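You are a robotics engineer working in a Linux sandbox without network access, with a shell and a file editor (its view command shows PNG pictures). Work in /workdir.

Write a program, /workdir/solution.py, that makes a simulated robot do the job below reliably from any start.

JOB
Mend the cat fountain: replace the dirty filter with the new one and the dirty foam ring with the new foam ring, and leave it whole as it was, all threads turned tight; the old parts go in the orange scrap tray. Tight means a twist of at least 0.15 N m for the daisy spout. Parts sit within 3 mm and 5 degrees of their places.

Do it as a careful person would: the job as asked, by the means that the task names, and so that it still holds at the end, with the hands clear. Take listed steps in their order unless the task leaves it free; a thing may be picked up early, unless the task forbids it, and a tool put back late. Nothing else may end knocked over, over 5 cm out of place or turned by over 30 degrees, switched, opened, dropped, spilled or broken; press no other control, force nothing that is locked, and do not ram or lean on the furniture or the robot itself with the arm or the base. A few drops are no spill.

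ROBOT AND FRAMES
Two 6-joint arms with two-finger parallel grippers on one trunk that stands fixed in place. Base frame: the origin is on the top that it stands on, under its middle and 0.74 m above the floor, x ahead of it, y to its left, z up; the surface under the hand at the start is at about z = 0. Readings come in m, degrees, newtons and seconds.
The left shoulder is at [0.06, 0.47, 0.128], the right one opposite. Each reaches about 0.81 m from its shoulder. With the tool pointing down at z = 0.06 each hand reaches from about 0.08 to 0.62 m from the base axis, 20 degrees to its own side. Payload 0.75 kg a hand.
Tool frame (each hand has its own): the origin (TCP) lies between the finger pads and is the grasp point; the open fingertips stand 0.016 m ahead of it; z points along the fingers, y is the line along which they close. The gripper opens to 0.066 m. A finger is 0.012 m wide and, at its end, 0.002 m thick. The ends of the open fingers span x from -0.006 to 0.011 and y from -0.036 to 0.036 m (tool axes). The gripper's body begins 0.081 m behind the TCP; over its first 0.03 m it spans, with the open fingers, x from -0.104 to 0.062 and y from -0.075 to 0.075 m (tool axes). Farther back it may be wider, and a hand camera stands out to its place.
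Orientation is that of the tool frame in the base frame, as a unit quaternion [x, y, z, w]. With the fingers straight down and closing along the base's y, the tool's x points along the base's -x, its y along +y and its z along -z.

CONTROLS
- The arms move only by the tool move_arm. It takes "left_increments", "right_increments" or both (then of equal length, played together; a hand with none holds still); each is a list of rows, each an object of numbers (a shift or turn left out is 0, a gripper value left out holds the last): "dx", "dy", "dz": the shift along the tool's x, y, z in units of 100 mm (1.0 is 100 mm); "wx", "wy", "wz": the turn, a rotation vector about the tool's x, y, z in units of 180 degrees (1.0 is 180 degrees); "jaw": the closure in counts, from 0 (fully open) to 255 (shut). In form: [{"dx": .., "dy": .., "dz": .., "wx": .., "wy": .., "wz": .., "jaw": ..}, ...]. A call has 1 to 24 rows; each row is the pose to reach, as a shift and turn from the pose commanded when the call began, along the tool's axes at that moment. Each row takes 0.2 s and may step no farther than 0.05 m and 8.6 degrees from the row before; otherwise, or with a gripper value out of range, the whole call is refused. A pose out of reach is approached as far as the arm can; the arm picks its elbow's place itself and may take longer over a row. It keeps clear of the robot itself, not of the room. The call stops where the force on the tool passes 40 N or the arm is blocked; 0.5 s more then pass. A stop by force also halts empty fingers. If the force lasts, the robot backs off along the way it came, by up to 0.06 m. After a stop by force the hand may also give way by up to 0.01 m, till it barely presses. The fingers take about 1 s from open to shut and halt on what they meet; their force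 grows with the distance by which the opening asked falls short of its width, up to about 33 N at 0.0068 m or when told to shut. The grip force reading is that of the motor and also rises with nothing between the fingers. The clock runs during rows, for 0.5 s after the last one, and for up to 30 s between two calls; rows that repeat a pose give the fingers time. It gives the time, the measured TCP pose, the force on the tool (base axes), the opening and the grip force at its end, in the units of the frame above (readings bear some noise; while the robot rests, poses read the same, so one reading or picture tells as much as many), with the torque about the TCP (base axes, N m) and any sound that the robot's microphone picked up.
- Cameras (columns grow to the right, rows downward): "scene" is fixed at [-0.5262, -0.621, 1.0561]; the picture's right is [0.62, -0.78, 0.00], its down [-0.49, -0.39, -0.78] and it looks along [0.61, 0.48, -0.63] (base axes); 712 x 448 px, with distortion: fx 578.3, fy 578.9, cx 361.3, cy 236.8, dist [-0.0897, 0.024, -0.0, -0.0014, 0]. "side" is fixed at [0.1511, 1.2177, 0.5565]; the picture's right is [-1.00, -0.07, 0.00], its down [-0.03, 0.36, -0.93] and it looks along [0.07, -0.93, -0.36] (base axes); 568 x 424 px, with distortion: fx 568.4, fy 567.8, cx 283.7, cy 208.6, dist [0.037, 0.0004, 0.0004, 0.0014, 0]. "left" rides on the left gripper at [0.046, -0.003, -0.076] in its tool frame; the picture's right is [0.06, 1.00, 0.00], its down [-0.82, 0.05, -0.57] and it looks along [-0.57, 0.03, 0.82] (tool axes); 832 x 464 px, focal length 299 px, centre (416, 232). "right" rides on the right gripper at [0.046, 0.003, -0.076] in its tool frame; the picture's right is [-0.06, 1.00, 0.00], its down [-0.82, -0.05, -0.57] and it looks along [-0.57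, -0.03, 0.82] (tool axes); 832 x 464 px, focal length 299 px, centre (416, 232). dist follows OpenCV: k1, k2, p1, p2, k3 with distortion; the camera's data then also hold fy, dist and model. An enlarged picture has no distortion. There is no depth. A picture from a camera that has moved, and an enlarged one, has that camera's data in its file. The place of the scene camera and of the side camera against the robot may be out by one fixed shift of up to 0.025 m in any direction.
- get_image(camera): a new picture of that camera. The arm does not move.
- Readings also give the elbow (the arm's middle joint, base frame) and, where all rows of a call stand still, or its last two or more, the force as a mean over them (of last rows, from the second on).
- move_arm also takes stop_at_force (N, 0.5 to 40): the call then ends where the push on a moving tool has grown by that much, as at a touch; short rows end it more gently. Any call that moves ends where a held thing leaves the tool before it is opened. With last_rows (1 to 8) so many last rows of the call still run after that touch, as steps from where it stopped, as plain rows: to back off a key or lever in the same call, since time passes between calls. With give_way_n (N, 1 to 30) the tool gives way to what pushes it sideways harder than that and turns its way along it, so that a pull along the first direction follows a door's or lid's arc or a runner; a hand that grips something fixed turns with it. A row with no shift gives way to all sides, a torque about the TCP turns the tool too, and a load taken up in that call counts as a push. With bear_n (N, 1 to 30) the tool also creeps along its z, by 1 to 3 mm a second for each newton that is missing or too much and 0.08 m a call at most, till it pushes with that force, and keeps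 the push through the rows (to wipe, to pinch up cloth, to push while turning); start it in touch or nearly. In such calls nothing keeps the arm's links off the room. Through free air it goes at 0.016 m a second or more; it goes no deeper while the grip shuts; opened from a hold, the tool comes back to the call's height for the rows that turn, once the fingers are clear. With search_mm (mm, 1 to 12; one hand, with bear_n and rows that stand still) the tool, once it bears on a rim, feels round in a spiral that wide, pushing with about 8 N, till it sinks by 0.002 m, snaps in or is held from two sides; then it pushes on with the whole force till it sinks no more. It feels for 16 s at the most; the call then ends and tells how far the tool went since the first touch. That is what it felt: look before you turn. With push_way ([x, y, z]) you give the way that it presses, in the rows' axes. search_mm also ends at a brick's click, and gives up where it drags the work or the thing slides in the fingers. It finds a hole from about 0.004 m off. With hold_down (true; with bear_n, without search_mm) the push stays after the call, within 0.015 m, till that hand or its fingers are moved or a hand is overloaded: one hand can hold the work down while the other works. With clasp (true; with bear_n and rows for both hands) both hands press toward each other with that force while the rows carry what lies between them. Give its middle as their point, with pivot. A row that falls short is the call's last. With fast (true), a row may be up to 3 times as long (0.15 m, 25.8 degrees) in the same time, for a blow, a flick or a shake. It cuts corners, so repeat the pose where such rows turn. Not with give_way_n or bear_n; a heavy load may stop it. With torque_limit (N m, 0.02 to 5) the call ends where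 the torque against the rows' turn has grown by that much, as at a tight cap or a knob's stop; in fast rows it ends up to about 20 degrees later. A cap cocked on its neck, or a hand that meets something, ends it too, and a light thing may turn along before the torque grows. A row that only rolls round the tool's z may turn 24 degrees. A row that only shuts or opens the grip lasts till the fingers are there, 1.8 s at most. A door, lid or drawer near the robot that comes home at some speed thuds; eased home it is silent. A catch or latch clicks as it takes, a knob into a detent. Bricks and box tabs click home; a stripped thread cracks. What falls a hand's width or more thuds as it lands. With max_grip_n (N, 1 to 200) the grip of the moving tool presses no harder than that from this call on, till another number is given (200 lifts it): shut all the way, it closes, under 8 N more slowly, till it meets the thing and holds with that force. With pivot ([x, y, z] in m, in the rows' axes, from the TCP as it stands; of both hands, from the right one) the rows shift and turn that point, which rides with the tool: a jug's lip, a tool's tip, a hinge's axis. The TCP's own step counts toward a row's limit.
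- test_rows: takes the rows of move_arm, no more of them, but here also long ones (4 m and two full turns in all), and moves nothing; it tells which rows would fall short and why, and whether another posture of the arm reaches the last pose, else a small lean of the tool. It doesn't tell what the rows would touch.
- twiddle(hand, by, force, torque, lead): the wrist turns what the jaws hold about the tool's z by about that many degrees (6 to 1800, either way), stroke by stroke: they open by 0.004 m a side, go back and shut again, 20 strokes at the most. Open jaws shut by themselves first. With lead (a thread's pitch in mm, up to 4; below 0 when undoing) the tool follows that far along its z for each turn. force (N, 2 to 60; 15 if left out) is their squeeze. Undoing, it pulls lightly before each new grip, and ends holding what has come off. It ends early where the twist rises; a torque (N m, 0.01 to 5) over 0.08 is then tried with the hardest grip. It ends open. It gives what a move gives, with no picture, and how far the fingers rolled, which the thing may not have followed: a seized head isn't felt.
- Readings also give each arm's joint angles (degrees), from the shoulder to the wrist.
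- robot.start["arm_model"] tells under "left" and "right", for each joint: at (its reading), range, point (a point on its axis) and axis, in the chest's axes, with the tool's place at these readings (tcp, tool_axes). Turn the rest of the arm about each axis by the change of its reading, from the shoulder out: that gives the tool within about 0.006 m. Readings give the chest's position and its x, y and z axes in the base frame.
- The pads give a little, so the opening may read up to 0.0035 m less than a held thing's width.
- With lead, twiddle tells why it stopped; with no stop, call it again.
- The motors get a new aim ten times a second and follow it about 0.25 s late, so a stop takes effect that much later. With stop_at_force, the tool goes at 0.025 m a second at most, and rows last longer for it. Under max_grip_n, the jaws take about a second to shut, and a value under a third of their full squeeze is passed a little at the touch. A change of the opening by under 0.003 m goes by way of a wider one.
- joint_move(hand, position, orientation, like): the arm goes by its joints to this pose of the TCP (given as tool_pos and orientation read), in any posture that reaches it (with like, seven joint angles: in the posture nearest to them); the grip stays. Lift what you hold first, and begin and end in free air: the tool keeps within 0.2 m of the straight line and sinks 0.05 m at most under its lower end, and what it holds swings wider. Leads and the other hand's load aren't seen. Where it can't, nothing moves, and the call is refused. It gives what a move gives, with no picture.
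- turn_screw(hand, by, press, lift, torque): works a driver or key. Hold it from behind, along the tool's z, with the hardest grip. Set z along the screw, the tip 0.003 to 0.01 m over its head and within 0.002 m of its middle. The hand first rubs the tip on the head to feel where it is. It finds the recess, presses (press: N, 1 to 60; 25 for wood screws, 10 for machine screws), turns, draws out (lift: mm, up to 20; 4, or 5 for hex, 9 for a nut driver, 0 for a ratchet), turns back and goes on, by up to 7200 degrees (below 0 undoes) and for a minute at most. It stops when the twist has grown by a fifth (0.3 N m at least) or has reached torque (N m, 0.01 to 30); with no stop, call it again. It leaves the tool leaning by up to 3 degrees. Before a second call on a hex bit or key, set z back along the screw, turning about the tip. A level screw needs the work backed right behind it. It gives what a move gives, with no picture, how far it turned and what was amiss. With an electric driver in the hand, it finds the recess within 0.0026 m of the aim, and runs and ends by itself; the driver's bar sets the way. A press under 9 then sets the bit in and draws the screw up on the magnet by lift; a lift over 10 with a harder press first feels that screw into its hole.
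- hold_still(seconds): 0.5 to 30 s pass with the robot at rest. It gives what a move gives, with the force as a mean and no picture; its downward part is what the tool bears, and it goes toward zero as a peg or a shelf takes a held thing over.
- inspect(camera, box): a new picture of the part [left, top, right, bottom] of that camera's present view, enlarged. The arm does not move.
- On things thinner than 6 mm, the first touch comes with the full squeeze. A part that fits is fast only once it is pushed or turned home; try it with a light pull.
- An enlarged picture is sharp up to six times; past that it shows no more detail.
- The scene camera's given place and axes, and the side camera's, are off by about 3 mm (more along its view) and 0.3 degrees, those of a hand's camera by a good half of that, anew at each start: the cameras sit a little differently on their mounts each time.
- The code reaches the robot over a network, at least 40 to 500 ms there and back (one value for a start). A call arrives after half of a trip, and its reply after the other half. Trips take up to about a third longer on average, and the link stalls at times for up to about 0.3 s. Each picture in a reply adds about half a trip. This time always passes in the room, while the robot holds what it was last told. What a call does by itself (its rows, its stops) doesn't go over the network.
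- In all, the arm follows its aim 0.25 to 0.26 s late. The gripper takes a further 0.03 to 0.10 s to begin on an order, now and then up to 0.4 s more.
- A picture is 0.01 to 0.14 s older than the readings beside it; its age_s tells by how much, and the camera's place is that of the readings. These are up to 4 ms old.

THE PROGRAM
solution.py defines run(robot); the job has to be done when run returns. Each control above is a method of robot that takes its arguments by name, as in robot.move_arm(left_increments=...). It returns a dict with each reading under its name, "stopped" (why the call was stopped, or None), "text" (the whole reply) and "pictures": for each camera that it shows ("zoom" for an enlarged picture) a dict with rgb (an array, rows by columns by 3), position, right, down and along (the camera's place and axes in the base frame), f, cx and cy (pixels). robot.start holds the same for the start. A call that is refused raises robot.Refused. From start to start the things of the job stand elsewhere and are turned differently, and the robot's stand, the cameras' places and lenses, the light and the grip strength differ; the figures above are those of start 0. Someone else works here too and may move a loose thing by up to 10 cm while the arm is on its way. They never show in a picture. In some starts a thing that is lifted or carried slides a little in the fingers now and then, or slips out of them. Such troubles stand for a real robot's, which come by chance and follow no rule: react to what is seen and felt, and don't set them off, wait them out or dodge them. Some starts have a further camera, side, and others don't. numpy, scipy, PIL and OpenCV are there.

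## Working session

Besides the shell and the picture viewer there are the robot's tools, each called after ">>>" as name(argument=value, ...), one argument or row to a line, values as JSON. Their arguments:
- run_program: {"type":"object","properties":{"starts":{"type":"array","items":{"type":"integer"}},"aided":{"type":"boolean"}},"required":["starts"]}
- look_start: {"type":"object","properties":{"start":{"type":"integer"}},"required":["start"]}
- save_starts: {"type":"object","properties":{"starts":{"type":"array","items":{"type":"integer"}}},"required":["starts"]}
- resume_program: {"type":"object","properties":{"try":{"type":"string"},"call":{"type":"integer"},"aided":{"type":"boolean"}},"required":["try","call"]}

Start 0 reads:
time_s: 0.0
left_tool_pos: [0.2574, 0.3304, 0.3675]
left_orientation: [0.001, 1.0, 0.002, -0.001]
left_ft_force: [-0.3, -0.3, 0.0]
left_moment: [-0.01, -0.02, -0.01]
left_finger_gap: 0.0662
left_gripper_force: 0.0
left_joint angles: [35.4, -16.0, 0.0, 79.4, -0.1, 116.9, 35.2]
left_elbow: [0.0414, 0.4868, 0.4311]
right_tool_pos: [0.3958, -0.4697, 0.2044]
right_orientation: [-0.002, 1.0, 0.0, -0.005]
right_ft_force: [-1.0, 0.9, 0.4]
right_moment: [0.02, -0.04, -0.01]
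right_finger_gap: 0.0659
right_gripper_force: 0.1
right_joint angles: [0.0, -3.9, 0.0, 99.0, 0.0, 85.5, -0.2]
right_elbow: [0.0983, -0.4702, 0.433]
chest position: [0.0, 0.0001, 0.1278]
chest axes: [[1.0, 0.0, 0.0], [0.0, 1.0, 0.0], [0.0, 0.0, 1.0]]
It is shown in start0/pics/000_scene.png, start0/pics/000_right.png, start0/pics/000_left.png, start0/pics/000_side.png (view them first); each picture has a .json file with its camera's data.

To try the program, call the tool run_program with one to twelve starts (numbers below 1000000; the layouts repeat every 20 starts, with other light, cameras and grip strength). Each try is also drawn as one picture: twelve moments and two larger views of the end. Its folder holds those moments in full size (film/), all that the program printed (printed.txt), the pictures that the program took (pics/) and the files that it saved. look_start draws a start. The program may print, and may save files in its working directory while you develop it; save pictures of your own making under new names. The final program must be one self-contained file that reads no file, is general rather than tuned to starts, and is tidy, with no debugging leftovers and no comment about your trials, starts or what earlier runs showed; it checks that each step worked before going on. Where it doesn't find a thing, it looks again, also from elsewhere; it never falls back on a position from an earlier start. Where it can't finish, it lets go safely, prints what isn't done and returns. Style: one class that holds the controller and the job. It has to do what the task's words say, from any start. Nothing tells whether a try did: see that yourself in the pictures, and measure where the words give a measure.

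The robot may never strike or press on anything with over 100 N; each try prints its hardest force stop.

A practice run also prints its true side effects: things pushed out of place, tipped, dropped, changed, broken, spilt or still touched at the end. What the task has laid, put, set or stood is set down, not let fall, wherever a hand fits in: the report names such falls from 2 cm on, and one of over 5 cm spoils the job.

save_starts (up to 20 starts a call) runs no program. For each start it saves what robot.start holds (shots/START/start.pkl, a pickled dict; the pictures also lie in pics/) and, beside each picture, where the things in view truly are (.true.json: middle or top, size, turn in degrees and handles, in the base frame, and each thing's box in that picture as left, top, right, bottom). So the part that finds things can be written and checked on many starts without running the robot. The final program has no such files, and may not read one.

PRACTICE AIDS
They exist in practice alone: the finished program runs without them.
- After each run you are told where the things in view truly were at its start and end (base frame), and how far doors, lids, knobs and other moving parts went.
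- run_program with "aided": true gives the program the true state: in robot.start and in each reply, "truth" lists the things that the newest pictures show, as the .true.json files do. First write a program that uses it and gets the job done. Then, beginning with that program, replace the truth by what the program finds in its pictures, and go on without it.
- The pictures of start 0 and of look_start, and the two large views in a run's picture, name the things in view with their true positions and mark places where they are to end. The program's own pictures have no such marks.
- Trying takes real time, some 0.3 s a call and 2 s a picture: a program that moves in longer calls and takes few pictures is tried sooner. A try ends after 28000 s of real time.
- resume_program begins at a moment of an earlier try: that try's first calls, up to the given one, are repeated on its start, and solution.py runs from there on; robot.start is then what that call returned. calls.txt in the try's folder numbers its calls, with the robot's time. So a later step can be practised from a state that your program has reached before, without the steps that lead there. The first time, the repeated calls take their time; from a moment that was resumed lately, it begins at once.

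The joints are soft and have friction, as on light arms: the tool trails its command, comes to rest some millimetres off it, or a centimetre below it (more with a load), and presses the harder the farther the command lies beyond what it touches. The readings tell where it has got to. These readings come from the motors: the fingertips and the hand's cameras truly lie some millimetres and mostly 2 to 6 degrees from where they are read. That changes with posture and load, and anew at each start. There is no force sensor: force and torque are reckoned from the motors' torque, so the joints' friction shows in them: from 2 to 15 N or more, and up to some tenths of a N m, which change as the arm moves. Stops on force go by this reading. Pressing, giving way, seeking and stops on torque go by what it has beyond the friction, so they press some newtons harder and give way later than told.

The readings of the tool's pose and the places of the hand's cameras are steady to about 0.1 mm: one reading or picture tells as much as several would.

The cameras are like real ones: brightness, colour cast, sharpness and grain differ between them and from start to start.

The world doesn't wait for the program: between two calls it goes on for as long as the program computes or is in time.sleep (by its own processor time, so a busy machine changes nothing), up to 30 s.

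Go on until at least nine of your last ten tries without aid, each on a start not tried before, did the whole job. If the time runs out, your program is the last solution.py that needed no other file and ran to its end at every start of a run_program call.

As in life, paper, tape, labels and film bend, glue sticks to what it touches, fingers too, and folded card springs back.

```bash
cd /workdir; ls -laR . | head -50; cat start0/pics/*.json; nproc; free -g; python3 -V; pip list 2>/dev/null
```

```text
.:
total 16
drwxr-xr-x  4 agent agent 4096 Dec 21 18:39 .
drwxr-xr-x 22 root  root  4096 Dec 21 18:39 ..
drwxr-xr-x  2 agent agent 4096 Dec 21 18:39 pics
drwxr-xr-x  3 agent agent 4096 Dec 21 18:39 start0

./pics:
total 8
drwxr-xr-x 2 agent agent 4096 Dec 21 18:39 .
drwxr-xr-x 4 agent agent 4096 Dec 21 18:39 ..

./start0:
total 12
drwxr-xr-x 3 agent agent 4096 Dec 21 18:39 .
drwxr-xr-x 4 agent agent 4096 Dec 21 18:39 ..
drwxr-xr-x 2 agent agent 4096 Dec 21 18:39 pics

./start0/pics:
total 1756
drwxr-xr-x 2 agent agent   4096 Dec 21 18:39 .
drwxr-xr-x 3 agent agent   4096 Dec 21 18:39 ..
-rw-r--r-- 1 agent agent    198 Jan  1  1970 000_left.json
-rw-r--r-- 1 agent agent 491313 Jan  1  1970 000_left.png
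-rw-r--r-- 1 agent agent    200 Jan  1  1970 000_right.json
-rw-r--r-- 1 agent agent 464630 Jan  1  1970 000_right.png
-rw-r--r-- 1 agent agent    274 Jan  1  1970 000_scene.json
-rw-r--r-- 1 agent agent 465412 Jan  1  1970 000_scene.png
-rw-r--r-- 1 agent agent    274 Jan  1  1970 000_side.json
-rw-r--r-- 1 agent agent 346400 Jan  1  1970 000_side.png
{"position": [0.2119, 0.3274, 0.4434], "right": [-0.0582, 0.9983, 0.0051], "down": [0.8193, 0.0448, 0.5716], "along": [0.5704, 0.0374, -0.8206], "f": 298.8, "cx": 416.0, "cy": 232.0, "age_s": 0.046}{"position": [0.3498, -0.4678, 0.2806], "right": [0.0569, 0.9984, -0.0003], "down": [0.8238, -0.0468, 0.5649], "along": [0.564, -0.0325, -0.8251], "f": 298.8, "cx": 416.0, "cy": 232.0, "age_s": 0.035}{"position": [-0.5262, -0.621, 1.0561], "right": [0.6197, -0.7849, 0.0], "down": [-0.493, -0.3893, -0.7781], "along": [0.6107, 0.4821, -0.6282], "f": 578.3, "cx": 361.3, "cy": 236.8, "fy": 578.9, "dist": [-0.0897, 0.024, -0.0, -0.0014, 0], "model": "radial", "age_s": 0.043}{"position": [0.1511, 1.2177, 0.5565], "right": [-0.9975, -0.071, 0.0], "down": [-0.0256, 0.3594, -0.9328], "along": [0.0663, -0.9305, -0.3604], "f": 568.4, "cx": 283.7, "cy": 208.6, "fy": 567.8, "dist": [0.037, 0.0004, 0.0004, 0.0014, 0], "model": "radial", "age_s": 0.035}2
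               total        used        free      shared  buff/cache   available
Mem:               3           0           3           0           0           3
Swap:              0           0           0
Python 3.13.15
```

View /workdir/start0/pics/000_scene.png

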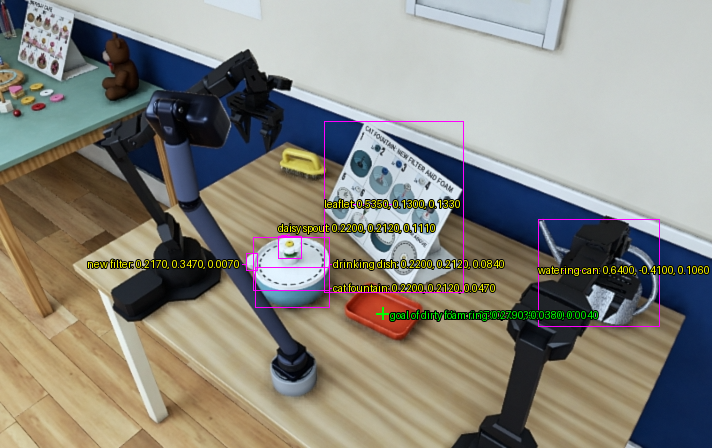

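View /workdir/start0/pics/000_right.png

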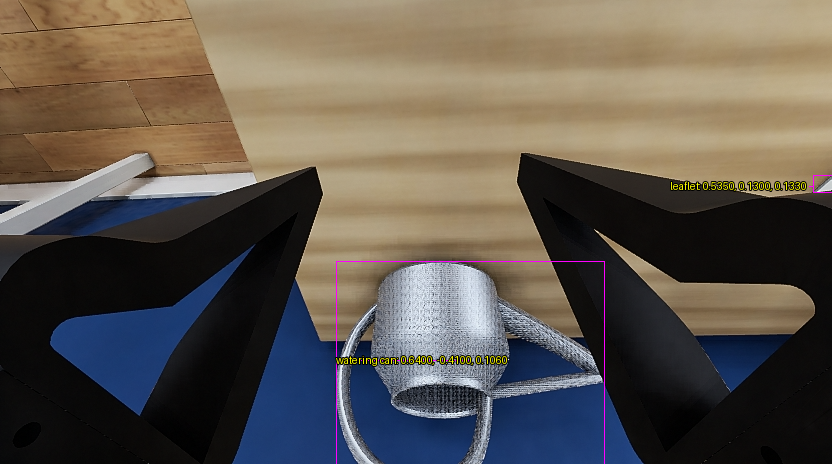

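View /workdir/start0/pics/000_left.png

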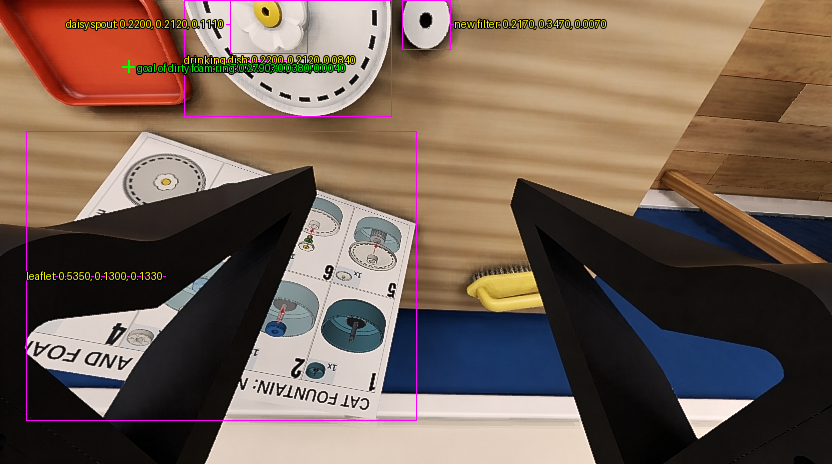

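View /workdir/start0/pics/000_side.png

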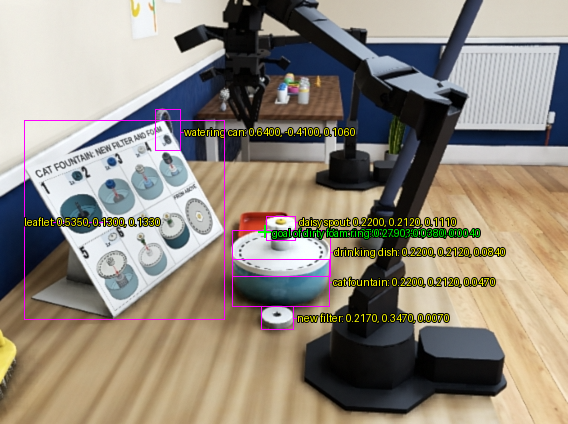

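>>> save_starts(
  starts=[0,1,2,3,4,5,6,7,8,9,10,11,12,13,14,15,16,17,18,19],
)

```text
shots/0: start.pkl, pics/000_scene.true.json, pics/000_right.true.json, pics/000_left.true.json, pics/000_side.true.json
shots/1: start.pkl, pics/000_scene.true.json, pics/000_right.true.json, pics/000_left.true.json, pics/000_side.true.json
shots/2: start.pkl, pics/000_scene.true.json, pics/000_right.true.json, pics/000_left.true.json, pics/000_side.true.json
shots/3: start.pkl, pics/000_scene.true.json, pics/000_right.true.json, pics/000_left.true.json, pics/000_side.true.json
shots/4: start.pkl, pics/000_scene.true.json, pics/000_right.true.json, pics/000_left.true.json, pics/000_side.true.json
shots/5: start.pkl, pics/000_scene.true.json, pics/000_right.true.json, pics/000_left.true.json, pics/000_side.true.json
shots/6: start.pkl, pics/000_scene.true.json, pics/000_right.true.json, pics/000_left.true.json, pics/000_side.true.json
shots/7: start.pkl, pics/000_scene.true.json, pics/000_right.true.json, pics/000_left.true.json, pics/000_side.true.json
shots/8: start.pkl, pics/000_scene.true.json, pics/000_right.true.json, pics/000_left.true.json, pics/000_side.true.json
shots/9: start.pkl, pics/000_scene.true.json, pics/000_right.true.json, pics/000_left.true.json, pics/000_side.true.json
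shots/10: start.pkl, pics/000_scene.true.json, pics/000_right.true.json, pics/000_left.true.json, pics/000_side.true.json
shots/11: start.pkl, pics/000_scene.true.json, pics/000_right.true.json, pics/000_left.true.json, pics/000_side.true.json
shots/12: start.pkl, pics/000_scene.true.json, pics/000_right.true.json, pics/000_left.true.json, pics/000_side.true.json
shots/13: start.pkl, pics/000_scene.true.json, pics/000_right.true.json, pics/000_left.true.json, pics/000_side.true.json
shots/14: start.pkl, pics/000_scene.true.json, pics/000_right.true.json, pics/000_left.true.json, pics/000_side.true.json
shots/15: start.pkl, pics/000_scene.true.json, pics/000_right.true.json, pics/000_left.true.json, pics/000_side.true.json
shots/16: start.pkl, pics/000_scene.true.json, pics/000_right.true.json, pics/000_left.true.json, pics/000_side.true.json
shots/17: start.pkl, pics/000_scene.true.json, pics/000_right.true.json, pics/000_left.true.json, pics/000_side.true.json
shots/18: start.pkl, pics/000_scene.true.json, pics/000_right.true.json, pics/000_left.true.json, pics/000_side.true.json
shots/19: start.pkl, pics/000_scene.true.json, pics/000_right.true.json, pics/000_left.true.json, pics/000_side.true.json
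```

```bash
cd /workdir; ls shots/0 shots/0/pics; for f in shots/0/pics/*.true.json; do echo $f; cat $f; echo; done; python3 -c "
import pickle
d=pickle.load(open('shots/0/start.pkl','rb'))
for k,v in d.items():
    if k=='pictures':
        for c,p in v.items(): print(c,{a:(b if a!='rgb' else b.shape) for a,b in p.items()})
    else: print(k,repr(v))
"; python3 -c "
import cv2,scipy,numpy,PIL;print(cv2.__version__,scipy.__version__,numpy.__version__,PIL.__version__)
import importlib
for m in ['torch','sklearn','skimage','matplotlib','mujoco','numba']:
    try: importlib.import_module(m); print(m,'yes')
    except Exception as e: print(m,'no')
"
```

```text
shots/0:
pics
start.pkl

shots/0/pics:
000_left.json
000_left.png
000_left.true.json
000_right.json
000_right.png
000_right.true.json
000_scene.json
000_scene.png
000_scene.true.json
000_side.json
000_side.png
000_side.true.json
shots/0/pics/000_left.true.json
{"time_s": 0.0, "things": [{"name": "cat fountain", "centre": [0.22, 0.212, 0.047], "size": [0.192, 0.192, 0.094], "yaw": -108.0, "tilt": 0, "foot_top_z": [0.0, 0.094]}, {"name": "new filter", "centre": [0.217, 0.347, 0.007], "size": [0.056, 0.056, 0.014], "yaw": -94.0, "tilt": 0, "foot_top_z": [0.0, 0.014], "box": [402, 0, 450, 49]}, {"name": "drinking dish", "centre": [0.22, 0.212, 0.084], "size": [0.193, 0.193, 0.04], "yaw": -108.0, "tilt": 0, "foot_top_z": [0.064, 0.104], "box": [184, 0, 391, 116]}, {"name": "daisy spout", "centre": [0.22, 0.212, 0.111], "size": [0.056, 0.056, 0.059], "yaw": -108.0, "tilt": 0, "foot_top_z": [0.082, 0.141], "box": [230, 0, 307, 53]}, {"name": "orange scrap tray", "top": [0.279, -0.038, 0.004], "size": [0.158, 0.108], "yaw": 95.0}, {"name": "watering can", "centre": [0.64, -0.41, 0.106], "size": [0.321, 0.104, 0.211], "yaw":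 -90.0, "tilt": 0, "foot_top_z": [0.0, 0.211], "handles": [[0.64, -0.48, 0.202]]}, {"name": "leaflet", "centre": [0.535, 0.13, 0.133], "size": [0.42, 0.193, 0.265], "yaw": -108.0, "tilt": 0, "foot_top_z": [0.0, 0.265], "box": [26, 131, 416, 420]}]}
shots/0/pics/000_right.true.json
{"time_s": 0.0, "things": [{"name": "cat fountain", "centre": [0.22, 0.212, 0.047], "size": [0.192, 0.192, 0.094], "yaw": -108.0, "tilt": 0, "foot_top_z": [0.0, 0.094]}, {"name": "new filter", "centre": [0.217, 0.347, 0.007], "size": [0.056, 0.056, 0.014], "yaw": -94.0, "tilt": 0, "foot_top_z": [0.0, 0.014]}, {"name": "drinking dish", "centre": [0.22, 0.212, 0.084], "size": [0.193, 0.193, 0.04], "yaw": -108.0, "tilt": 0, "foot_top_z": [0.064, 0.104]}, {"name": "daisy spout", "centre": [0.22, 0.212, 0.111], "size": [0.056, 0.056, 0.059], "yaw": -108.0, "tilt": 0, "foot_top_z": [0.082, 0.141]}, {"name": "orange scrap tray", "top": [0.279, -0.038, 0.004], "size": [0.158, 0.108], "yaw": 95.0}, {"name": "watering can", "centre": [0.64, -0.41, 0.106], "size": [0.321, 0.104, 0.211], "yaw": -90.0, "tilt": 0, "foot_top_z": [0.0, 0.211], "handles": [[0.64, -0.48, 0.202]], "box": [336, 261, 604, 464]}, {"name": "leaflet", "centre": [0.535, 0.13, 0.133], "size": [0.42, 0.193, 0.265], "yaw": -108.0, "tilt": 0, "foot_top_z": [0.0, 0.265], "box": [813, 175, 832, 192]}]}
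shots/0/pics/000_scene.true.json
{"time_s": 0.0, "things": [{"name": "cat fountain", "centre": [0.22, 0.212, 0.047], "size": [0.192, 0.192, 0.094], "yaw": -108.0, "tilt": 0, "foot_top_z": [0.0, 0.094], "box": [255, 267, 329, 307]}, {"name": "new filter", "centre": [0.217, 0.347, 0.007], "size": [0.056, 0.056, 0.014], "yaw": -94.0, "tilt": 0, "foot_top_z": [0.0, 0.014], "box": [246, 253, 257, 270]}, {"name": "drinking dish", "centre": [0.22, 0.212, 0.084], "size": [0.193, 0.193, 0.04], "yaw": -108.0, "tilt": 0, "foot_top_z": [0.064, 0.104], "box": [253, 237, 329, 290]}, {"name": "daisy spout", "centre": [0.22, 0.212, 0.111], "size": [0.056, 0.056, 0.059], "yaw": -108.0, "tilt": 0, "foot_top_z": [0.082, 0.141], "box": [278, 236, 301, 258]}, {"name": "orange scrap tray", "top": [0.279, -0.038, 0.004], "size": [0.158, 0.108], "yaw": 95.0}, {"name": "watering can", "centre": [0.64, -0.41, 0.106], "size": [0.321, 0.104, 0.211], "yaw": -90.0, "tilt": 0, "foot_top_z": [0.0, 0.211], "handles": [[0.64, -0.48, 0.202]], "box": [538, 219, 659, 326]}, {"name": "leaflet", "centre": [0.535, 0.13, 0.133], "size": [0.42, 0.193, 0.265], "yaw": -108.0, "tilt": 0, "foot_top_z": [0.0, 0.265], "box": [324, 121, 463, 292]}]}
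shots/0/pics/000_side.true.json
{"time_s": 0.0, "things": [{"name": "cat fountain", "centre": [0.22, 0.212, 0.047], "size": [0.192, 0.192, 0.094], "yaw": -108.0, "tilt": 0, "foot_top_z": [0.0, 0.094], "box": [232, 259, 329, 306]}, {"name": "new filter", "centre": [0.217, 0.347, 0.007], "size": [0.056, 0.056, 0.014], "yaw": -94.0, "tilt": 0, "foot_top_z": [0.0, 0.014], "box": [261, 306, 293, 329]}, {"name": "drinking dish", "centre": [0.22, 0.212, 0.084], "size": [0.193, 0.193, 0.04], "yaw": -108.0, "tilt": 0, "foot_top_z": [0.064, 0.104], "box": [232, 230, 330, 276]}, {"name": "daisy spout", "centre": [0.22, 0.212, 0.111], "size": [0.056, 0.056, 0.059], "yaw": -108.0, "tilt": 0, "foot_top_z": [0.082, 0.141], "box": [266, 216, 295, 240]}, {"name": "orange scrap tray", "top": [0.279, -0.038, 0.004], "size": [0.158, 0.108], "yaw": 95.0}, {"name": "watering can", "centre": [0.64, -0.41, 0.106], "size": [0.321, 0.104, 0.211], "yaw": -90.0, "tilt": 0, "foot_top_z": [0.0, 0.211], "handles": [[0.64, -0.48, 0.202]], "box": [155, 109, 180, 150]}, {"name": "leaflet", "centre": [0.535, 0.13, 0.133], "size": [0.42, 0.193, 0.265], "yaw": -108.0, "tilt": 0, "foot_top_z": [0.0, 0.265], "box": [24, 120, 224, 319]}]}
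stopped None
text 'time_s: 0.0\nleft_tool_pos: [0.2574, 0.3304, 0.3675]\nleft_orientation: [0.001, 1.0, 0.002, -0.001]\nleft_ft_force: [-0.3, -0.3, 0.0]\nleft_moment: [-0.01, -0.02, -0.01]\nleft_finger_gap: 0.0662\nleft_gripper_force: 0.0\nleft_joint angles: [35.4, -16.0, 0.0, 79.4, -0.1, 116.9, 35.2]\nleft_elbow: [0.0414, 0.4868, 0.4311]\nright_tool_pos: [0.3958, -0.4697, 0.2044]\nright_orientation: [-0.002, 1.0, 0.0, -0.005]\nright_ft_force: [-1.0, 0.9, 0.4]\nright_moment: [0.02, -0.04, -0.01]\nright_finger_gap: 0.0659\nright_gripper_force: 0.1\nright_joint angles: [0.0, -3.9, 0.0, 99.0, 0.0, 85.5, -0.2]\nright_elbow: [0.0983, -0.4702, 0.433]\nchest position: [0.0, 0.0001, 0.1278]\nchest axes: [[1.0, 0.0, 0.0], [0.0, 1.0, 0.0], [0.0, 0.0, 1.0]]'
time_s 0.0
left_tool_pos [0.2574, 0.3304, 0.3675]
left_orientation [0.001, 1.0, 0.002, -0.001]
left_ft_force [-0.3, -0.3, 0.0]
left_moment [-0.01, -0.02, -0.01]
left_finger_gap 0.0662
left_gripper_force 0.0
left_joint angles [35.4, -16.0, 0.0, 79.4, -0.1, 116.9, 35.2]
left_elbow [0.0414, 0.4868, 0.4311]
right_tool_pos [0.3958, -0.4697, 0.2044]
right_orientation [-0.002, 1.0, 0.0, -0.005]
right_ft_force [-1.0, 0.9, 0.4]
right_moment [0.02, -0.04, -0.01]
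right_finger_gap 0.0659
right_gripper_force 0.1
right_joint angles [0.0, -3.9, 0.0, 99.0, 0.0, 85.5, -0.2]
right_elbow [0.0983, -0.4702, 0.433]
chest position [0.0, 0.0001, 0.1278]
chest axes [[1.0, 0.0, 0.0], [0.0, 1.0, 0.0], [0.0, 0.0, 1.0]]
scene {'position': array([-0.5262, -0.621 ,  1.0561]), 'right': array([ 0.6197, -0.7849,  0.    ]), 'down': array([-0.493 , -0.3893, -0.7781]), 'along': array([ 0.6107,  0.4821, -0.6282]), 'f': 578.3, 'cx': 361.3, 'cy': 236.8, 'fy': 578.9, 'dist': array([-0.0897,  0.024 , -0.    , -0.0014,  0.    ]), 'model': 'radial', 'age_s': 0.043, 'rgb': (448, 712, 3)}
right {'position': array([ 0.3498, -0.4678,  0.2806]), 'right': array([ 5.690e-02,  9.984e-01, -3.000e-04]), 'down': array([ 0.8238, -0.0468,  0.5649]), 'along': array([ 0.564 , -0.0325, -0.8251]), 'f': 298.8, 'cx': 416.0, 'cy': 232.0, 'age_s': 0.035, 'rgb': (464, 832, 3)}
left {'position': array([0.2119, 0.3274, 0.4434]), 'right': array([-0.0582,  0.9983,  0.0051]), 'down': array([0.8193, 0.0448, 0.5716]), 'along': array([ 0.5704,  0.0374, -0.8206]), 'f': 298.8, 'cx': 416.0, 'cy': 232.0, 'age_s': 0.046, 'rgb': (464, 832, 3)}
side {'position': array([0.1511, 1.2177, 0.5565]), 'right': array([-0.9975, -0.071 ,  0.    ]), 'down': array([-0.0256,  0.3594, -0.9328]), 'along': array([ 0.0663, -0.9305, -0.3604]), 'f': 568.4, 'cx': 283.7, 'cy': 208.6, 'fy': 567.8, 'dist': array([0.037 , 0.0004, 0.0004, 0.0014, 0.    ]), 'model': 'radial', 'age_s': 0.035, 'rgb': (424, 568, 3)}
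arm_model {'left': {'at': [35.4, -15.99, 0.0, 79.37, -0.13, 116.94, 35.22], 'range': [[-175.0, 175.0], [-104.0, 70.0], [0.0, 0.0], [2.0, 178.0], [-175.0, 175.0], [-105.0, 126.0], [-175.0, 175.0]], 'point': [[0.06, 0.47, -0.048], [0.06, 0.47, 0.0], [0.06, 0.47, 0.0], [0.0393, 0.4847, 0.3048], [0.1851, 0.3811, 0.3944], [0.2579, 0.3293, 0.4392], [0.2576, 0.3299, 0.3345]], 'axis': [[0.0, 0.0, -1.0], [0.5792, 0.8152, 0.0], [0.0, 0.0, 0.0], [0.5792, 0.8152, 0.0], [-0.7288, 0.5179, -0.448], [0.5784, 0.8157, 0.002], [0.0034, -0.0049, 1.0]], 'slides': [False, False, False, False, False, False, False], 'tcp': [0.2573, 0.3303, 0.2395], 'tool_axes': [[-1.0, 0.0013, 0.0026], [0.0013, 1.0, 0.0049], [-0.0026, 0.0049, -1.0]]}, 'right': {'at': [0.05, -3.85, 0.0, 99.04, 0.02, 85.47, -0.18], 'range': [[-175.0, 175.0], [-104.0, 70.0], [0.0, 0.0], [2.0, 178.0], [-175.0, 175.0], [-105.0, 126.0], [-175.0, 175.0]], 'point': [[0.06, -0.47, -0.048], [0.06, -0.47, 0.0], [0.06, -0.47, 0.0], [0.0993, -0.47, 0.3034], [0.2984, -0.4698, 0.2853], [0.398, -0.4697, 0.2762], [0.3968, -0.4697, 0.1715]], 'axis': [[0.0, 0.0, 1.0], [-0.0008, 1.0, 0.0], [0.0, 0.0, 0.0], [-0.0008, 1.0, 0.0], [0.9959, 0.0008, -0.0904], [-0.0008, 1.0, 0.0004], [-0.0114, 0.0004, -0.9999]], 'slides': [False, False, False, False, False, False, False], 'tcp': [0.3958, -0.4696, 0.0765], 'tool_axes': [[-0.9999, -0.0032, 0.0106], [-0.0032, 1.0, 0.0004], [-0.0106, 0.0004, -0.9999]]}}
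4.12.0 1.16.1 2.3.5 12.3.0
torch no
sklearn no
skimage no
matplotlib no
mujoco yes
numba no
```

```bash
cd /workdir; mkdir -p my; python3 -c "
import json,pickle
for s in range(20):
    d=pickle.load(open(f'shots/{s}/start.pkl','rb'))
    T={}
    import glob
    for f in glob.glob(f'shots/{s}/pics/*.true.json'):
        for t in json.load(open(f))['things']: T[t['name']]=t
    print('---',s,list(d['pictures']),d['left_tool_pos'],d['right_tool_pos'], d['chest position'], d['arm_model']['left']['point'][0],d['arm_model']['right']['point'][0])
    for n,t in T.items(): print('   ',n,t.get('centre',t.get('top')),t['size'],t['yaw'],t.get('foot_top_z'))
"
python3 -c "
import cv2,numpy as np
for k in range(4):
    ims=[cv2.imread(f'/workdir/shots/{s}/pics/000_scene.png') for s in range(5*k,5*k+5)]
    print([i.shape for i in ims])
"
```

```text
--- 0 ['scene', 'right', 'left', 'side'] [0.2574, 0.3304, 0.3675] [0.3958, -0.4697, 0.2044] [0.0, 0.0001, 0.1278] [0.06, 0.47, -0.048] [0.06, -0.47, -0.048]
    cat fountain [0.22, 0.212, 0.047] [0.192, 0.192, 0.094] -108.0 [0.0, 0.094]
    new filter [0.217, 0.347, 0.007] [0.056, 0.056, 0.014] -94.0 [0.0, 0.014]
    drinking dish [0.22, 0.212, 0.084] [0.193, 0.193, 0.04] -108.0 [0.064, 0.104]
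    daisy spout [0.22, 0.212, 0.111] [0.056, 0.056, 0.059] -108.0 [0.082, 0.141]
    orange scrap tray [0.279, -0.038, 0.004] [0.158, 0.108] 95.0 None
    watering can [0.64, -0.41, 0.106] [0.321, 0.104, 0.211] -90.0 [0.0, 0.211]
    leaflet [0.535, 0.13, 0.133] [0.42, 0.193, 0.265] -108.0 [0.0, 0.265]
--- 1 ['scene', 'right', 'left', 'side'] [0.3427, 0.241, 0.2447] [0.2899, -0.0115, 0.2428] [-0.0001, -0.0002, 0.128] [0.06, 0.47, -0.048] [0.06, -0.47, -0.048]
    cat fountain [0.243, 0.106, 0.047] [0.192, 0.192, 0.094] -42.0 [0.0, 0.094]
    new filter [0.208, 0.252, 0.007] [0.056, 0.056, 0.014] -87.0 [0.0, 0.014]
    drinking dish [0.243, 0.106, 0.084] [0.193, 0.193, 0.04] -42.0 [0.064, 0.104]
    daisy spout [0.243, 0.106, 0.111] [0.056, 0.056, 0.059] -42.0 [0.082, 0.141]
    orange scrap tray [0.31, -0.26, 0.013] [0.17, 0.12, 0.025] -90.0 [0.0, 0.025]
    leaflet [0.541, 0.133, 0.133] [0.42, 0.193, 0.265] -80.0 [0.0, 0.265]
--- 2 ['scene', 'right', 'left', 'side'] [0.3004, 0.4701, 0.3261] [0.3017, -0.2904, 0.3427] [-0.0001, -0.0001, 0.1281] [0.06, 0.47, -0.048] [0.06, -0.47, -0.048]
    cat fountain [0.257, -0.133, 0.047] [0.192, 0.192, 0.094] 51.0 [0.0, 0.094]
    new foam ring [0.139, -0.084, 0.009] [0.052, 0.052, 0.018] 96.0 [0.0, 0.018]
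    new filter [0.146, -0.185, 0.007] [0.056, 0.056, 0.014] 96.0 [0.0, 0.014]
    drinking dish [0.257, -0.133, 0.084] [0.193, 0.193, 0.04] 51.0 [0.064, 0.104]
    daisy spout [0.257, -0.133, 0.111] [0.056, 0.056, 0.059] 51.0 [0.082, 0.141]
    orange scrap tray [0.119, 0.163, 0.004] [0.158, 0.108] -160.0 None
--- 3 ['scene', 'right', 'left', 'side'] [0.3777, 0.3187, 0.2834] [0.2888, -0.0251, 0.2432] [0.0003, 0.0001, 0.128] [0.06, 0.47, -0.048] [0.06, -0.47, -0.048]
    cat fountain [0.238, 0.094, 0.047] [0.192, 0.192, 0.094] -87.0 [0.0, 0.094]
    new foam ring [0.076, 0.19, 0.009] [0.052, 0.052, 0.018] -86.0 [0.0, 0.018]
    new filter [0.068, 0.289, 0.007] [0.056, 0.056, 0.014] -86.0 [0.0, 0.014]
    drinking dish [0.238, 0.094, 0.084] [0.193, 0.193, 0.04] -87.0 [0.064, 0.104]
    daisy spout [0.238, 0.094, 0.111] [0.056, 0.056, 0.059] -87.0 [0.082, 0.141]
    orange scrap tray [0.21, -0.26, 0.013] [0.17, 0.12, 0.025] -90.0 [0.0, 0.025]
    leaflet [0.54, 0.017, 0.133] [0.42, 0.193, 0.265] -102.0 [0.0, 0.265]
    small scrubbing brush [0.579, 0.503, 0.042] [0.163, 0.063, 0.084] -75.0 [0.0, 0.084]
--- 4 ['scene', 'right', 'left', 'side'] [0.2924, 0.2009, 0.2861] [0.2887, -0.0308, 0.243] [-0.0001, 0.0001, 0.1278] [0.06, 0.47, -0.048] [0.06, -0.47, -0.048]
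    cat fountain [0.279, 0.091, 0.047] [0.192, 0.192, 0.094] -132.0 [0.0, 0.094]
    new foam ring [0.138, 0.267, 0.009] [0.052, 0.052, 0.018] 177.0 [0.0, 0.018]
    new filter [0.231, 0.272, 0.007] [0.056, 0.056, 0.014] -105.0 [0.0, 0.014]
    drinking dish [0.279, 0.091, 0.084] [0.193, 0.193, 0.04] -132.0 [0.064, 0.104]
    daisy spout [0.279, 0.091, 0.111] [0.056, 0.056, 0.059] -132.0 [0.082, 0.141]
    orange scrap tray [0.21, -0.26, 0.013] [0.17, 0.12, 0.025] -90.0 [0.0, 0.025]
    leaflet [0.561, 0.075, 0.133] [0.42, 0.193, 0.265] -85.0 [0.0, 0.265]
--- 5 ['scene', 'right', 'left', 'side'] [0.3409, 0.3681, 0.2452] [0.2899, -0.0102, 0.2424] [0.0001, -0.0001, 0.128] [0.06, 0.47, -0.048] [0.06, -0.47, -0.048]
    cat fountain [0.288, 0.165, 0.047] [0.192, 0.192, 0.094] -103.0 [0.0, 0.094]
    new filter [0.219, 0.271, 0.007] [0.056, 0.056, 0.014] -86.0 [0.0, 0.014]
    drinking dish [0.288, 0.165, 0.084] [0.193, 0.193, 0.04] -103.0 [0.064, 0.104]
    daisy spout [0.288, 0.165, 0.111] [0.056, 0.056, 0.059] -103.0 [0.082, 0.141]
    orange scrap tray [0.21, -0.26, 0.013] [0.17, 0.12, 0.025] -90.0 [0.0, 0.025]
    leaflet [0.549, 0.034, 0.133] [0.42, 0.193, 0.265] -89.0 [0.0, 0.265]
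    small scrubbing brush [0.579, 0.503, 0.042] [0.163, 0.063, 0.084] -75.0 [0.0, 0.084]
--- 6 ['scene', 'right', 'left', 'side'] [0.3285, 0.1331, 0.2441] [0.3387, -0.1043, 0.2432] [0.0, -0.0, 0.1278] [0.06, 0.47, -0.048] [0.06, -0.47, -0.048]
    cat fountain [0.195, 0.025, 0.047] [0.192, 0.192, 0.094] -37.0 [0.0, 0.094]
    new foam ring [0.126, 0.18, 0.009] [0.052, 0.052, 0.018] -112.0 [0.0, 0.018]
    new filter [0.156, 0.236, 0.007] [0.056, 0.056, 0.014] -89.0 [0.0, 0.014]
    drinking dish [0.195, 0.025, 0.084] [0.193, 0.193, 0.04] -37.0 [0.064, 0.104]
    daisy spout [0.195, 0.025, 0.111] [0.056, 0.056, 0.059] -37.0 [0.082, 0.141]
    orange scrap tray [0.21, -0.26, 0.013] [0.17, 0.12, 0.025] -90.0 [0.0, 0.025]
    leaflet [0.486, -0.015, 0.133] [0.42, 0.193, 0.265] -77.0 [0.0, 0.265]
--- 7 ['scene', 'right', 'left', 'side'] [0.3162, 0.365, 0.336] [0.3958, -0.4703, 0.2045] [-0.0, 0.0, 0.128] [0.06, 0.47, -0.048] [0.06, -0.47, -0.048]
    cat fountain [0.198, 0.106, 0.047] [0.192, 0.192, 0.094] -129.0 [0.0, 0.094]
    new foam ring [0.233, 0.244, 0.009] [0.052, 0.052, 0.018] -89.0 [0.0, 0.018]
    new filter [0.231, 0.344, 0.007] [0.056, 0.056, 0.014] -89.0 [0.0, 0.014]
    drinking dish [0.198, 0.106, 0.084] [0.193, 0.193, 0.04] -129.0 [0.064, 0.104]
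    daisy spout [0.198, 0.106, 0.111] [0.056, 0.056, 0.059] -129.0 [0.082, 0.141]
    orange scrap tray [0.21, -0.21, 0.013] [0.17, 0.12, 0.025] -90.0 [0.0, 0.025]
    watering can [0.59, -0.41, 0.106] [0.321, 0.104, 0.211] -90.0 [0.0, 0.211]
    leaflet [0.466, 0.162, 0.133] [0.42, 0.193, 0.265] -86.0 [0.0, 0.265]
    small scrubbing brush [0.579, 0.553, 0.042] [0.163, 0.063, 0.084] -75.0 [0.0, 0.084]
--- 8 ['scene', 'right', 'left', 'side'] [0.2916, 0.3007, 0.3283] [0.396, -0.4705, 0.2045] [0.0, -0.0002, 0.128] [0.06, 0.47, -0.048] [0.06, -0.47, -0.048]
    cat fountain [0.186, 0.092, 0.047] [0.192, 0.192, 0.094] -65.0 [0.0, 0.094]
    new foam ring [0.097, 0.083, 0.017] [0.052, 0.052, 0.018] -99.0 [0.005, 0.03]
    new filter [0.092, 0.184, 0.007] [0.056, 0.056, 0.014] -88.0 [0.0, 0.014]
    drinking dish [0.186, 0.092, 0.084] [0.193, 0.193, 0.04] -65.0 [0.064, 0.104]
    daisy spout [0.186, 0.092, 0.111] [0.056, 0.056, 0.059] -65.0 [0.082, 0.141]
    orange scrap tray [0.31, -0.116, 0.013] [0.17, 0.12, 0.025] -178.0 [0.0, 0.025]
    watering can [0.59, -0.56, 0.106] [0.321, 0.104, 0.211] -90.0 [0.0, 0.211]
    leaflet [0.573, -0.157, 0.133] [0.42, 0.193, 0.265] -93.0 [0.0, 0.265]
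    small scrubbing brush [0.579, 0.403, 0.042] [0.163, 0.063, 0.084] -75.0 [0.0, 0.084]
--- 9 ['scene', 'right', 'left', 'side'] [0.2852, 0.3068, 0.3592] [0.3956, -0.4702, 0.2046] [-0.0001, 0.0001, 0.1279] [0.06, 0.47, -0.048] [0.06, -0.47, -0.048]
    cat fountain [0.147, 0.183, 0.047] [0.192, 0.192, 0.094] -67.0 [0.0, 0.094]
    drinking dish [0.147, 0.183, 0.084] [0.193, 0.193, 0.04] -67.0 [0.064, 0.104]
    daisy spout [0.147, 0.183, 0.111] [0.056, 0.056, 0.059] -67.0 [0.082, 0.141]
    orange scrap tray [0.196, -0.126, 0.013] [0.17, 0.12, 0.025] -156.0 [0.0, 0.025]
    watering can [0.49, -0.51, 0.106] [0.321, 0.104, 0.211] -90.0 [0.0, 0.211]
    small scrubbing brush [0.479, 0.453, 0.042] [0.163, 0.063, 0.084] -75.0 [0.0, 0.084]
--- 10 ['scene', 'right', 'left', 'side'] [0.3382, 0.1066, 0.2436] [0.3143, -0.1631, 0.2442] [-0.0001, -0.0001, 0.1278] [0.06, 0.47, -0.048] [0.06, -0.47, -0.048]
    cat fountain [0.328, -0.033, 0.047] [0.192, 0.192, 0.094] -101.0 [0.0, 0.094]
    new foam ring [0.192, 0.166, 0.009] [0.052, 0.052, 0.018] -98.0 [0.0, 0.018]
    new filter [0.205, 0.265, 0.007] [0.056, 0.056, 0.014] -98.0 [0.0, 0.014]
    drinking dish [0.328, -0.033, 0.084] [0.193, 0.193, 0.04] -101.0 [0.064, 0.104]
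    daisy spout [0.328, -0.033, 0.111] [0.056, 0.056, 0.059] -101.0 [0.082, 0.141]
    orange scrap tray [0.26, -0.26, 0.013] [0.17, 0.12, 0.025] -90.0 [0.0, 0.025]
    leaflet [0.593, 0.085, 0.133] [0.42, 0.193, 0.265] -93.0 [0.0, 0.265]
--- 11 ['scene', 'right', 'left', 'side'] [0.3541, 0.2241, 0.2447] [0.3363, -0.1115, 0.2439] [-0.0001, -0.0, 0.128] [0.06, 0.47, -0.048] [0.06, -0.47, -0.048]
    cat fountain [0.252, 0.061, 0.047] [0.192, 0.192, 0.094] -104.0 [0.0, 0.094]
    new foam ring [0.103, 0.21, 0.009] [0.052, 0.052, 0.018] -71.0 [0.0, 0.018]
    new filter [0.171, 0.244, 0.007] [0.056, 0.056, 0.014] -86.0 [0.0, 0.014]
    drinking dish [0.252, 0.061, 0.084] [0.193, 0.193, 0.04] -104.0 [0.064, 0.104]
    daisy spout [0.252, 0.061, 0.111] [0.056, 0.056, 0.059] -104.0 [0.082, 0.141]
    orange scrap tray [0.16, -0.26, 0.013] [0.17, 0.12, 0.025] -90.0 [0.0, 0.025]
    leaflet [0.507, -0.021, 0.133] [0.42, 0.193, 0.265] -83.0 [0.0, 0.265]
    small scrubbing brush [0.529, 0.503, 0.042] [0.163, 0.063, 0.084] -75.0 [0.0, 0.084]
--- 12 ['scene', 'right', 'left', 'side'] [0.2664, 0.3985, 0.3618] [0.3957, -0.4698, 0.2047] [-0.0001, -0.0001, 0.1278] [0.06, 0.47, -0.048] [0.06, -0.47, -0.048]
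    cat fountain [0.309, 0.245, 0.047] [0.192, 0.192, 0.094] -52.0 [0.0, 0.094]
    new filter [0.25, 0.352, 0.007] [0.056, 0.056, 0.014] -96.0 [0.0, 0.014]
    drinking dish [0.309, 0.245, 0.084] [0.193, 0.193, 0.04] -52.0 [0.064, 0.104]
    daisy spout [0.309, 0.245, 0.111] [0.056, 0.056, 0.059] -52.0 [0.082, 0.141]
    orange scrap tray [0.31, -0.21, 0.013] [0.17, 0.12, 0.025] -90.0 [0.0, 0.025]
    watering can [0.69, -0.41, 0.106] [0.321, 0.104, 0.211] -90.0 [0.0, 0.211]
--- 13 ['scene', 'right', 'left', 'side'] [0.3738, 0.4174, 0.2894] [0.3956, -0.4704, 0.2045] [-0.0, -0.0001, 0.1279] [0.06, 0.47, -0.048] [0.06, -0.47, -0.048]
    cat fountain [0.084, 0.247, 0.047] [0.192, 0.192, 0.094] -83.0 [0.0, 0.094]
    new foam ring [0.282, 0.007, 0.009] [0.052, 0.052, 0.018] -7.0 [0.0, 0.018]
    new filter [0.134, 0.297, 0.015] [0.056, 0.056, 0.014] -58.0 [0.007, 0.022]
    drinking dish [0.084, 0.247, 0.084] [0.193, 0.193, 0.04] -83.0 [0.064, 0.104]
    daisy spout [0.084, 0.247, 0.111] [0.056, 0.056, 0.059] -83.0 [0.082, 0.141]
    orange scrap tray [0.228, -0.109, 0.013] [0.17, 0.12, 0.025] -117.0 [0.0, 0.025]
    watering can [0.54, -0.51, 0.106] [0.321, 0.104, 0.211] -90.0 [0.0, 0.211]
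    small scrubbing brush [0.529, 0.453, 0.042] [0.163, 0.063, 0.084] -75.0 [0.0, 0.084]
    leaflet [0.48, 0.031, 0.133] [0.42, 0.193, 0.265] -99.0 [0.0, 0.265]
--- 14 ['scene', 'right', 'left', 'side'] [0.3219, 0.148, 0.2437] [0.3351, -0.1156, 0.2686] [-0.0001, 0.0, 0.1281] [0.06, 0.47, -0.048] [0.06, -0.47, -0.048]
    cat fountain [0.416, 0.06, 0.047] [0.192, 0.192, 0.094] -107.0 [0.0, 0.094]
    new foam ring [0.287, 0.198, 0.009] [0.052, 0.052, 0.018] -91.0 [0.0, 0.018]
    new filter [0.288, 0.298, 0.007] [0.056, 0.056, 0.014] -91.0 [0.0, 0.014]
    drinking dish [0.416, 0.06, 0.084] [0.193, 0.193, 0.04] -107.0 [0.064, 0.104]
    daisy spout [0.416, 0.06, 0.111] [0.056, 0.056, 0.059] -107.0 [0.082, 0.141]
    orange scrap tray [0.31, -0.26, 0.013] [0.17, 0.12, 0.025] -90.0 [0.0, 0.025]
    leaflet [0.653, 0.101, 0.133] [0.42, 0.193, 0.265] -90.0 [0.0, 0.265]
--- 15 ['scene', 'right', 'left', 'side'] [0.3398, 0.3707, 0.2459] [0.396, -0.4698, 0.2051] [0.0001, -0.0001, 0.128] [0.06, 0.47, -0.048] [0.06, -0.47, -0.048]
    cat fountain [0.273, 0.137, 0.047] [0.192, 0.192, 0.094] -143.0 [0.0, 0.094]
    new foam ring [0.307, 0.266, 0.009] [0.052, 0.052, 0.018] -99.0 [0.0, 0.018]
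    new filter [0.323, 0.364, 0.007] [0.056, 0.056, 0.014] -99.0 [0.0, 0.014]
    drinking dish [0.273, 0.137, 0.084] [0.193, 0.193, 0.04] -143.0 [0.064, 0.104]
    daisy spout [0.273, 0.137, 0.111] [0.056, 0.056, 0.059] -143.0 [0.082, 0.141]
    orange scrap tray [0.26, -0.21, 0.013] [0.17, 0.12, 0.025] -90.0 [0.0, 0.025]
    watering can [0.64, -0.41, 0.106] [0.321, 0.104, 0.211] -90.0 [0.0, 0.211]
    small scrubbing brush [0.629, 0.553, 0.042] [0.163, 0.063, 0.084] -75.0 [0.0, 0.084]
--- 16 ['scene', 'right', 'left', 'side'] [0.3131, 0.3315, 0.328] [0.3958, -0.4696, 0.2044] [0.0001, 0.0001, 0.128] [0.06, 0.47, -0.048] [0.06, -0.47, -0.048]
    cat fountain [0.246, 0.187, 0.047] [0.192, 0.192, 0.094] -56.0 [0.0, 0.094]
    new foam ring [0.196, 0.114, 0.017] [0.052, 0.052, 0.018] -79.0 [0.003, 0.03]
    drinking dish [0.246, 0.187, 0.084] [0.193, 0.193, 0.04] -56.0 [0.064, 0.104]
    daisy spout [0.246, 0.187, 0.111] [0.056, 0.056, 0.059] -56.0 [0.082, 0.141]
    orange scrap tray [0.246, -0.102, 0.013] [0.17, 0.12, 0.025] 119.0 [0.0, 0.025]
    watering can [0.59, -0.56, 0.106] [0.321, 0.104, 0.211] -90.0 [0.0, 0.211]
    leaflet [0.516, -0.134, 0.133] [0.42, 0.193, 0.265] -95.0 [0.0, 0.265]
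    small scrubbing brush [0.579, 0.403, 0.042] [0.163, 0.063, 0.084] -75.0 [0.0, 0.084]
--- 17 ['scene', 'right', 'left', 'side'] [0.2892, 0.3028, 0.3244] [0.2899, -0.0164, 0.2423] [0.0001, -0.0001, 0.1281] [0.06, 0.47, -0.048] [0.06, -0.47, -0.048]
    cat fountain [0.29, 0.15, 0.047] [0.192, 0.192, 0.094] -26.0 [0.0, 0.094]
    new filter [0.223, 0.208, 0.015] [0.056, 0.056, 0.014] -87.0 [0.003, 0.027]
    drinking dish [0.29, 0.15, 0.084] [0.193, 0.193, 0.04] -26.0 [0.064, 0.104]
    daisy spout [0.29, 0.15, 0.111] [0.056, 0.056, 0.059] -26.0 [0.082, 0.141]
    orange scrap tray [0.26, -0.26, 0.013] [0.17, 0.12, 0.025] -90.0 [0.0, 0.025]
    leaflet [0.612, 0.037, 0.133] [0.42, 0.193, 0.265] -89.0 [0.0, 0.265]
--- 18 ['scene', 'right', 'left', 'side'] [0.2548, 0.3672, 0.3661] [0.3959, -0.4701, 0.2043] [-0.0, -0.0, 0.1281] [0.06, 0.47, -0.048] [0.06, -0.47, -0.048]
    cat fountain [0.181, 0.192, 0.047] [0.192, 0.192, 0.094] -132.0 [0.0, 0.094]
    new foam ring [0.269, 0.344, 0.009] [0.052, 0.052, 0.018] -82.0 [0.0, 0.018]
    new filter [0.254, 0.443, 0.007] [0.056, 0.056, 0.014] -82.0 [0.0, 0.014]
    drinking dish [0.181, 0.192, 0.084] [0.193, 0.193, 0.04] -132.0 [0.064, 0.104]
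    daisy spout [0.181, 0.192, 0.111] [0.056, 0.056, 0.059] -132.0 [0.082, 0.141]
    orange scrap tray [0.31, -0.16, 0.013] [0.17, 0.12, 0.025] -90.0 [0.0, 0.025]
    watering can [0.69, -0.36, 0.106] [0.321, 0.104, 0.211] -90.0 [0.0, 0.211]
    leaflet [0.566, 0.197, 0.133] [0.42, 0.193, 0.265] -111.0 [0.0, 0.265]
--- 19 ['scene', 'right', 'left', 'side'] [0.3483, 0.0673, 0.2423] [0.3032, -0.1842, 0.2947] [-0.0001, -0.0001, 0.128] [0.06, 0.47, -0.048] [0.06, -0.47, -0.048]
    cat fountain [0.197, -0.046, 0.047] [0.192, 0.192, 0.094] -110.0 [0.0, 0.094]
    new foam ring [0.298, 0.17, 0.009] [0.052, 0.052, 0.018] -101.0 [0.0, 0.018]
    new filter [0.317, 0.268, 0.007] [0.056, 0.056, 0.014] -101.0 [0.0, 0.014]
    drinking dish [0.197, -0.046, 0.084] [0.193, 0.193, 0.04] -110.0 [0.064, 0.104]
    daisy spout [0.197, -0.046, 0.111] [0.056, 0.056, 0.059] -110.0 [0.082, 0.141]
    orange scrap tray [0.26, -0.31, 0.013] [0.17, 0.12, 0.025] -90.0 [0.0, 0.025]
    leaflet [0.525, 0.069, 0.133] [0.42, 0.193, 0.265] -78.0 [0.0, 0.265]
[(448, 712, 3), (448, 712, 3), (448, 712, 3), (448, 712, 3), (448, 712, 3)]
[(448, 712, 3), (448, 712, 3), (448, 712, 3), (448, 712, 3), (448, 712, 3)]
[(448, 712, 3), (448, 712, 3), (448, 712, 3), (448, 712, 3), (448, 712, 3)]
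[(448, 712, 3), (448, 712, 3), (448, 712, 3), (448, 712, 3), (448, 712, 3)]
```

```bash
cd /workdir; python3 -c "
import cv2,numpy as np
for k in range(5):
    rows=[]
    for s in range(4*k,4*k+4):
        a=cv2.imread(f'/workdir/shots/{s}/pics/000_scene.png')
        b=cv2.imread(f'/workdir/shots/{s}/pics/000_side.png')
        c=cv2.imread(f'/workdir/shots/{s}/pics/000_left.png')
        b=cv2.resize(b,(int(b.shape[1]*448/b.shape[0]),448)); c=cv2.resize(c,(int(c.shape[1]*448/c.shape[0]),448))
        r=np.hstack([a,b,c]); cv2.putText(r,str(s),(10,40),0,1.4,(0,0,255),3)
        rows.append(r)
    w=min(r.shape[1] for r in rows)
    cv2.imwrite(f'my/over{k}.png',np.vstack([r[:,:w] for r in rows]))
"
```

```text
(no output)
```

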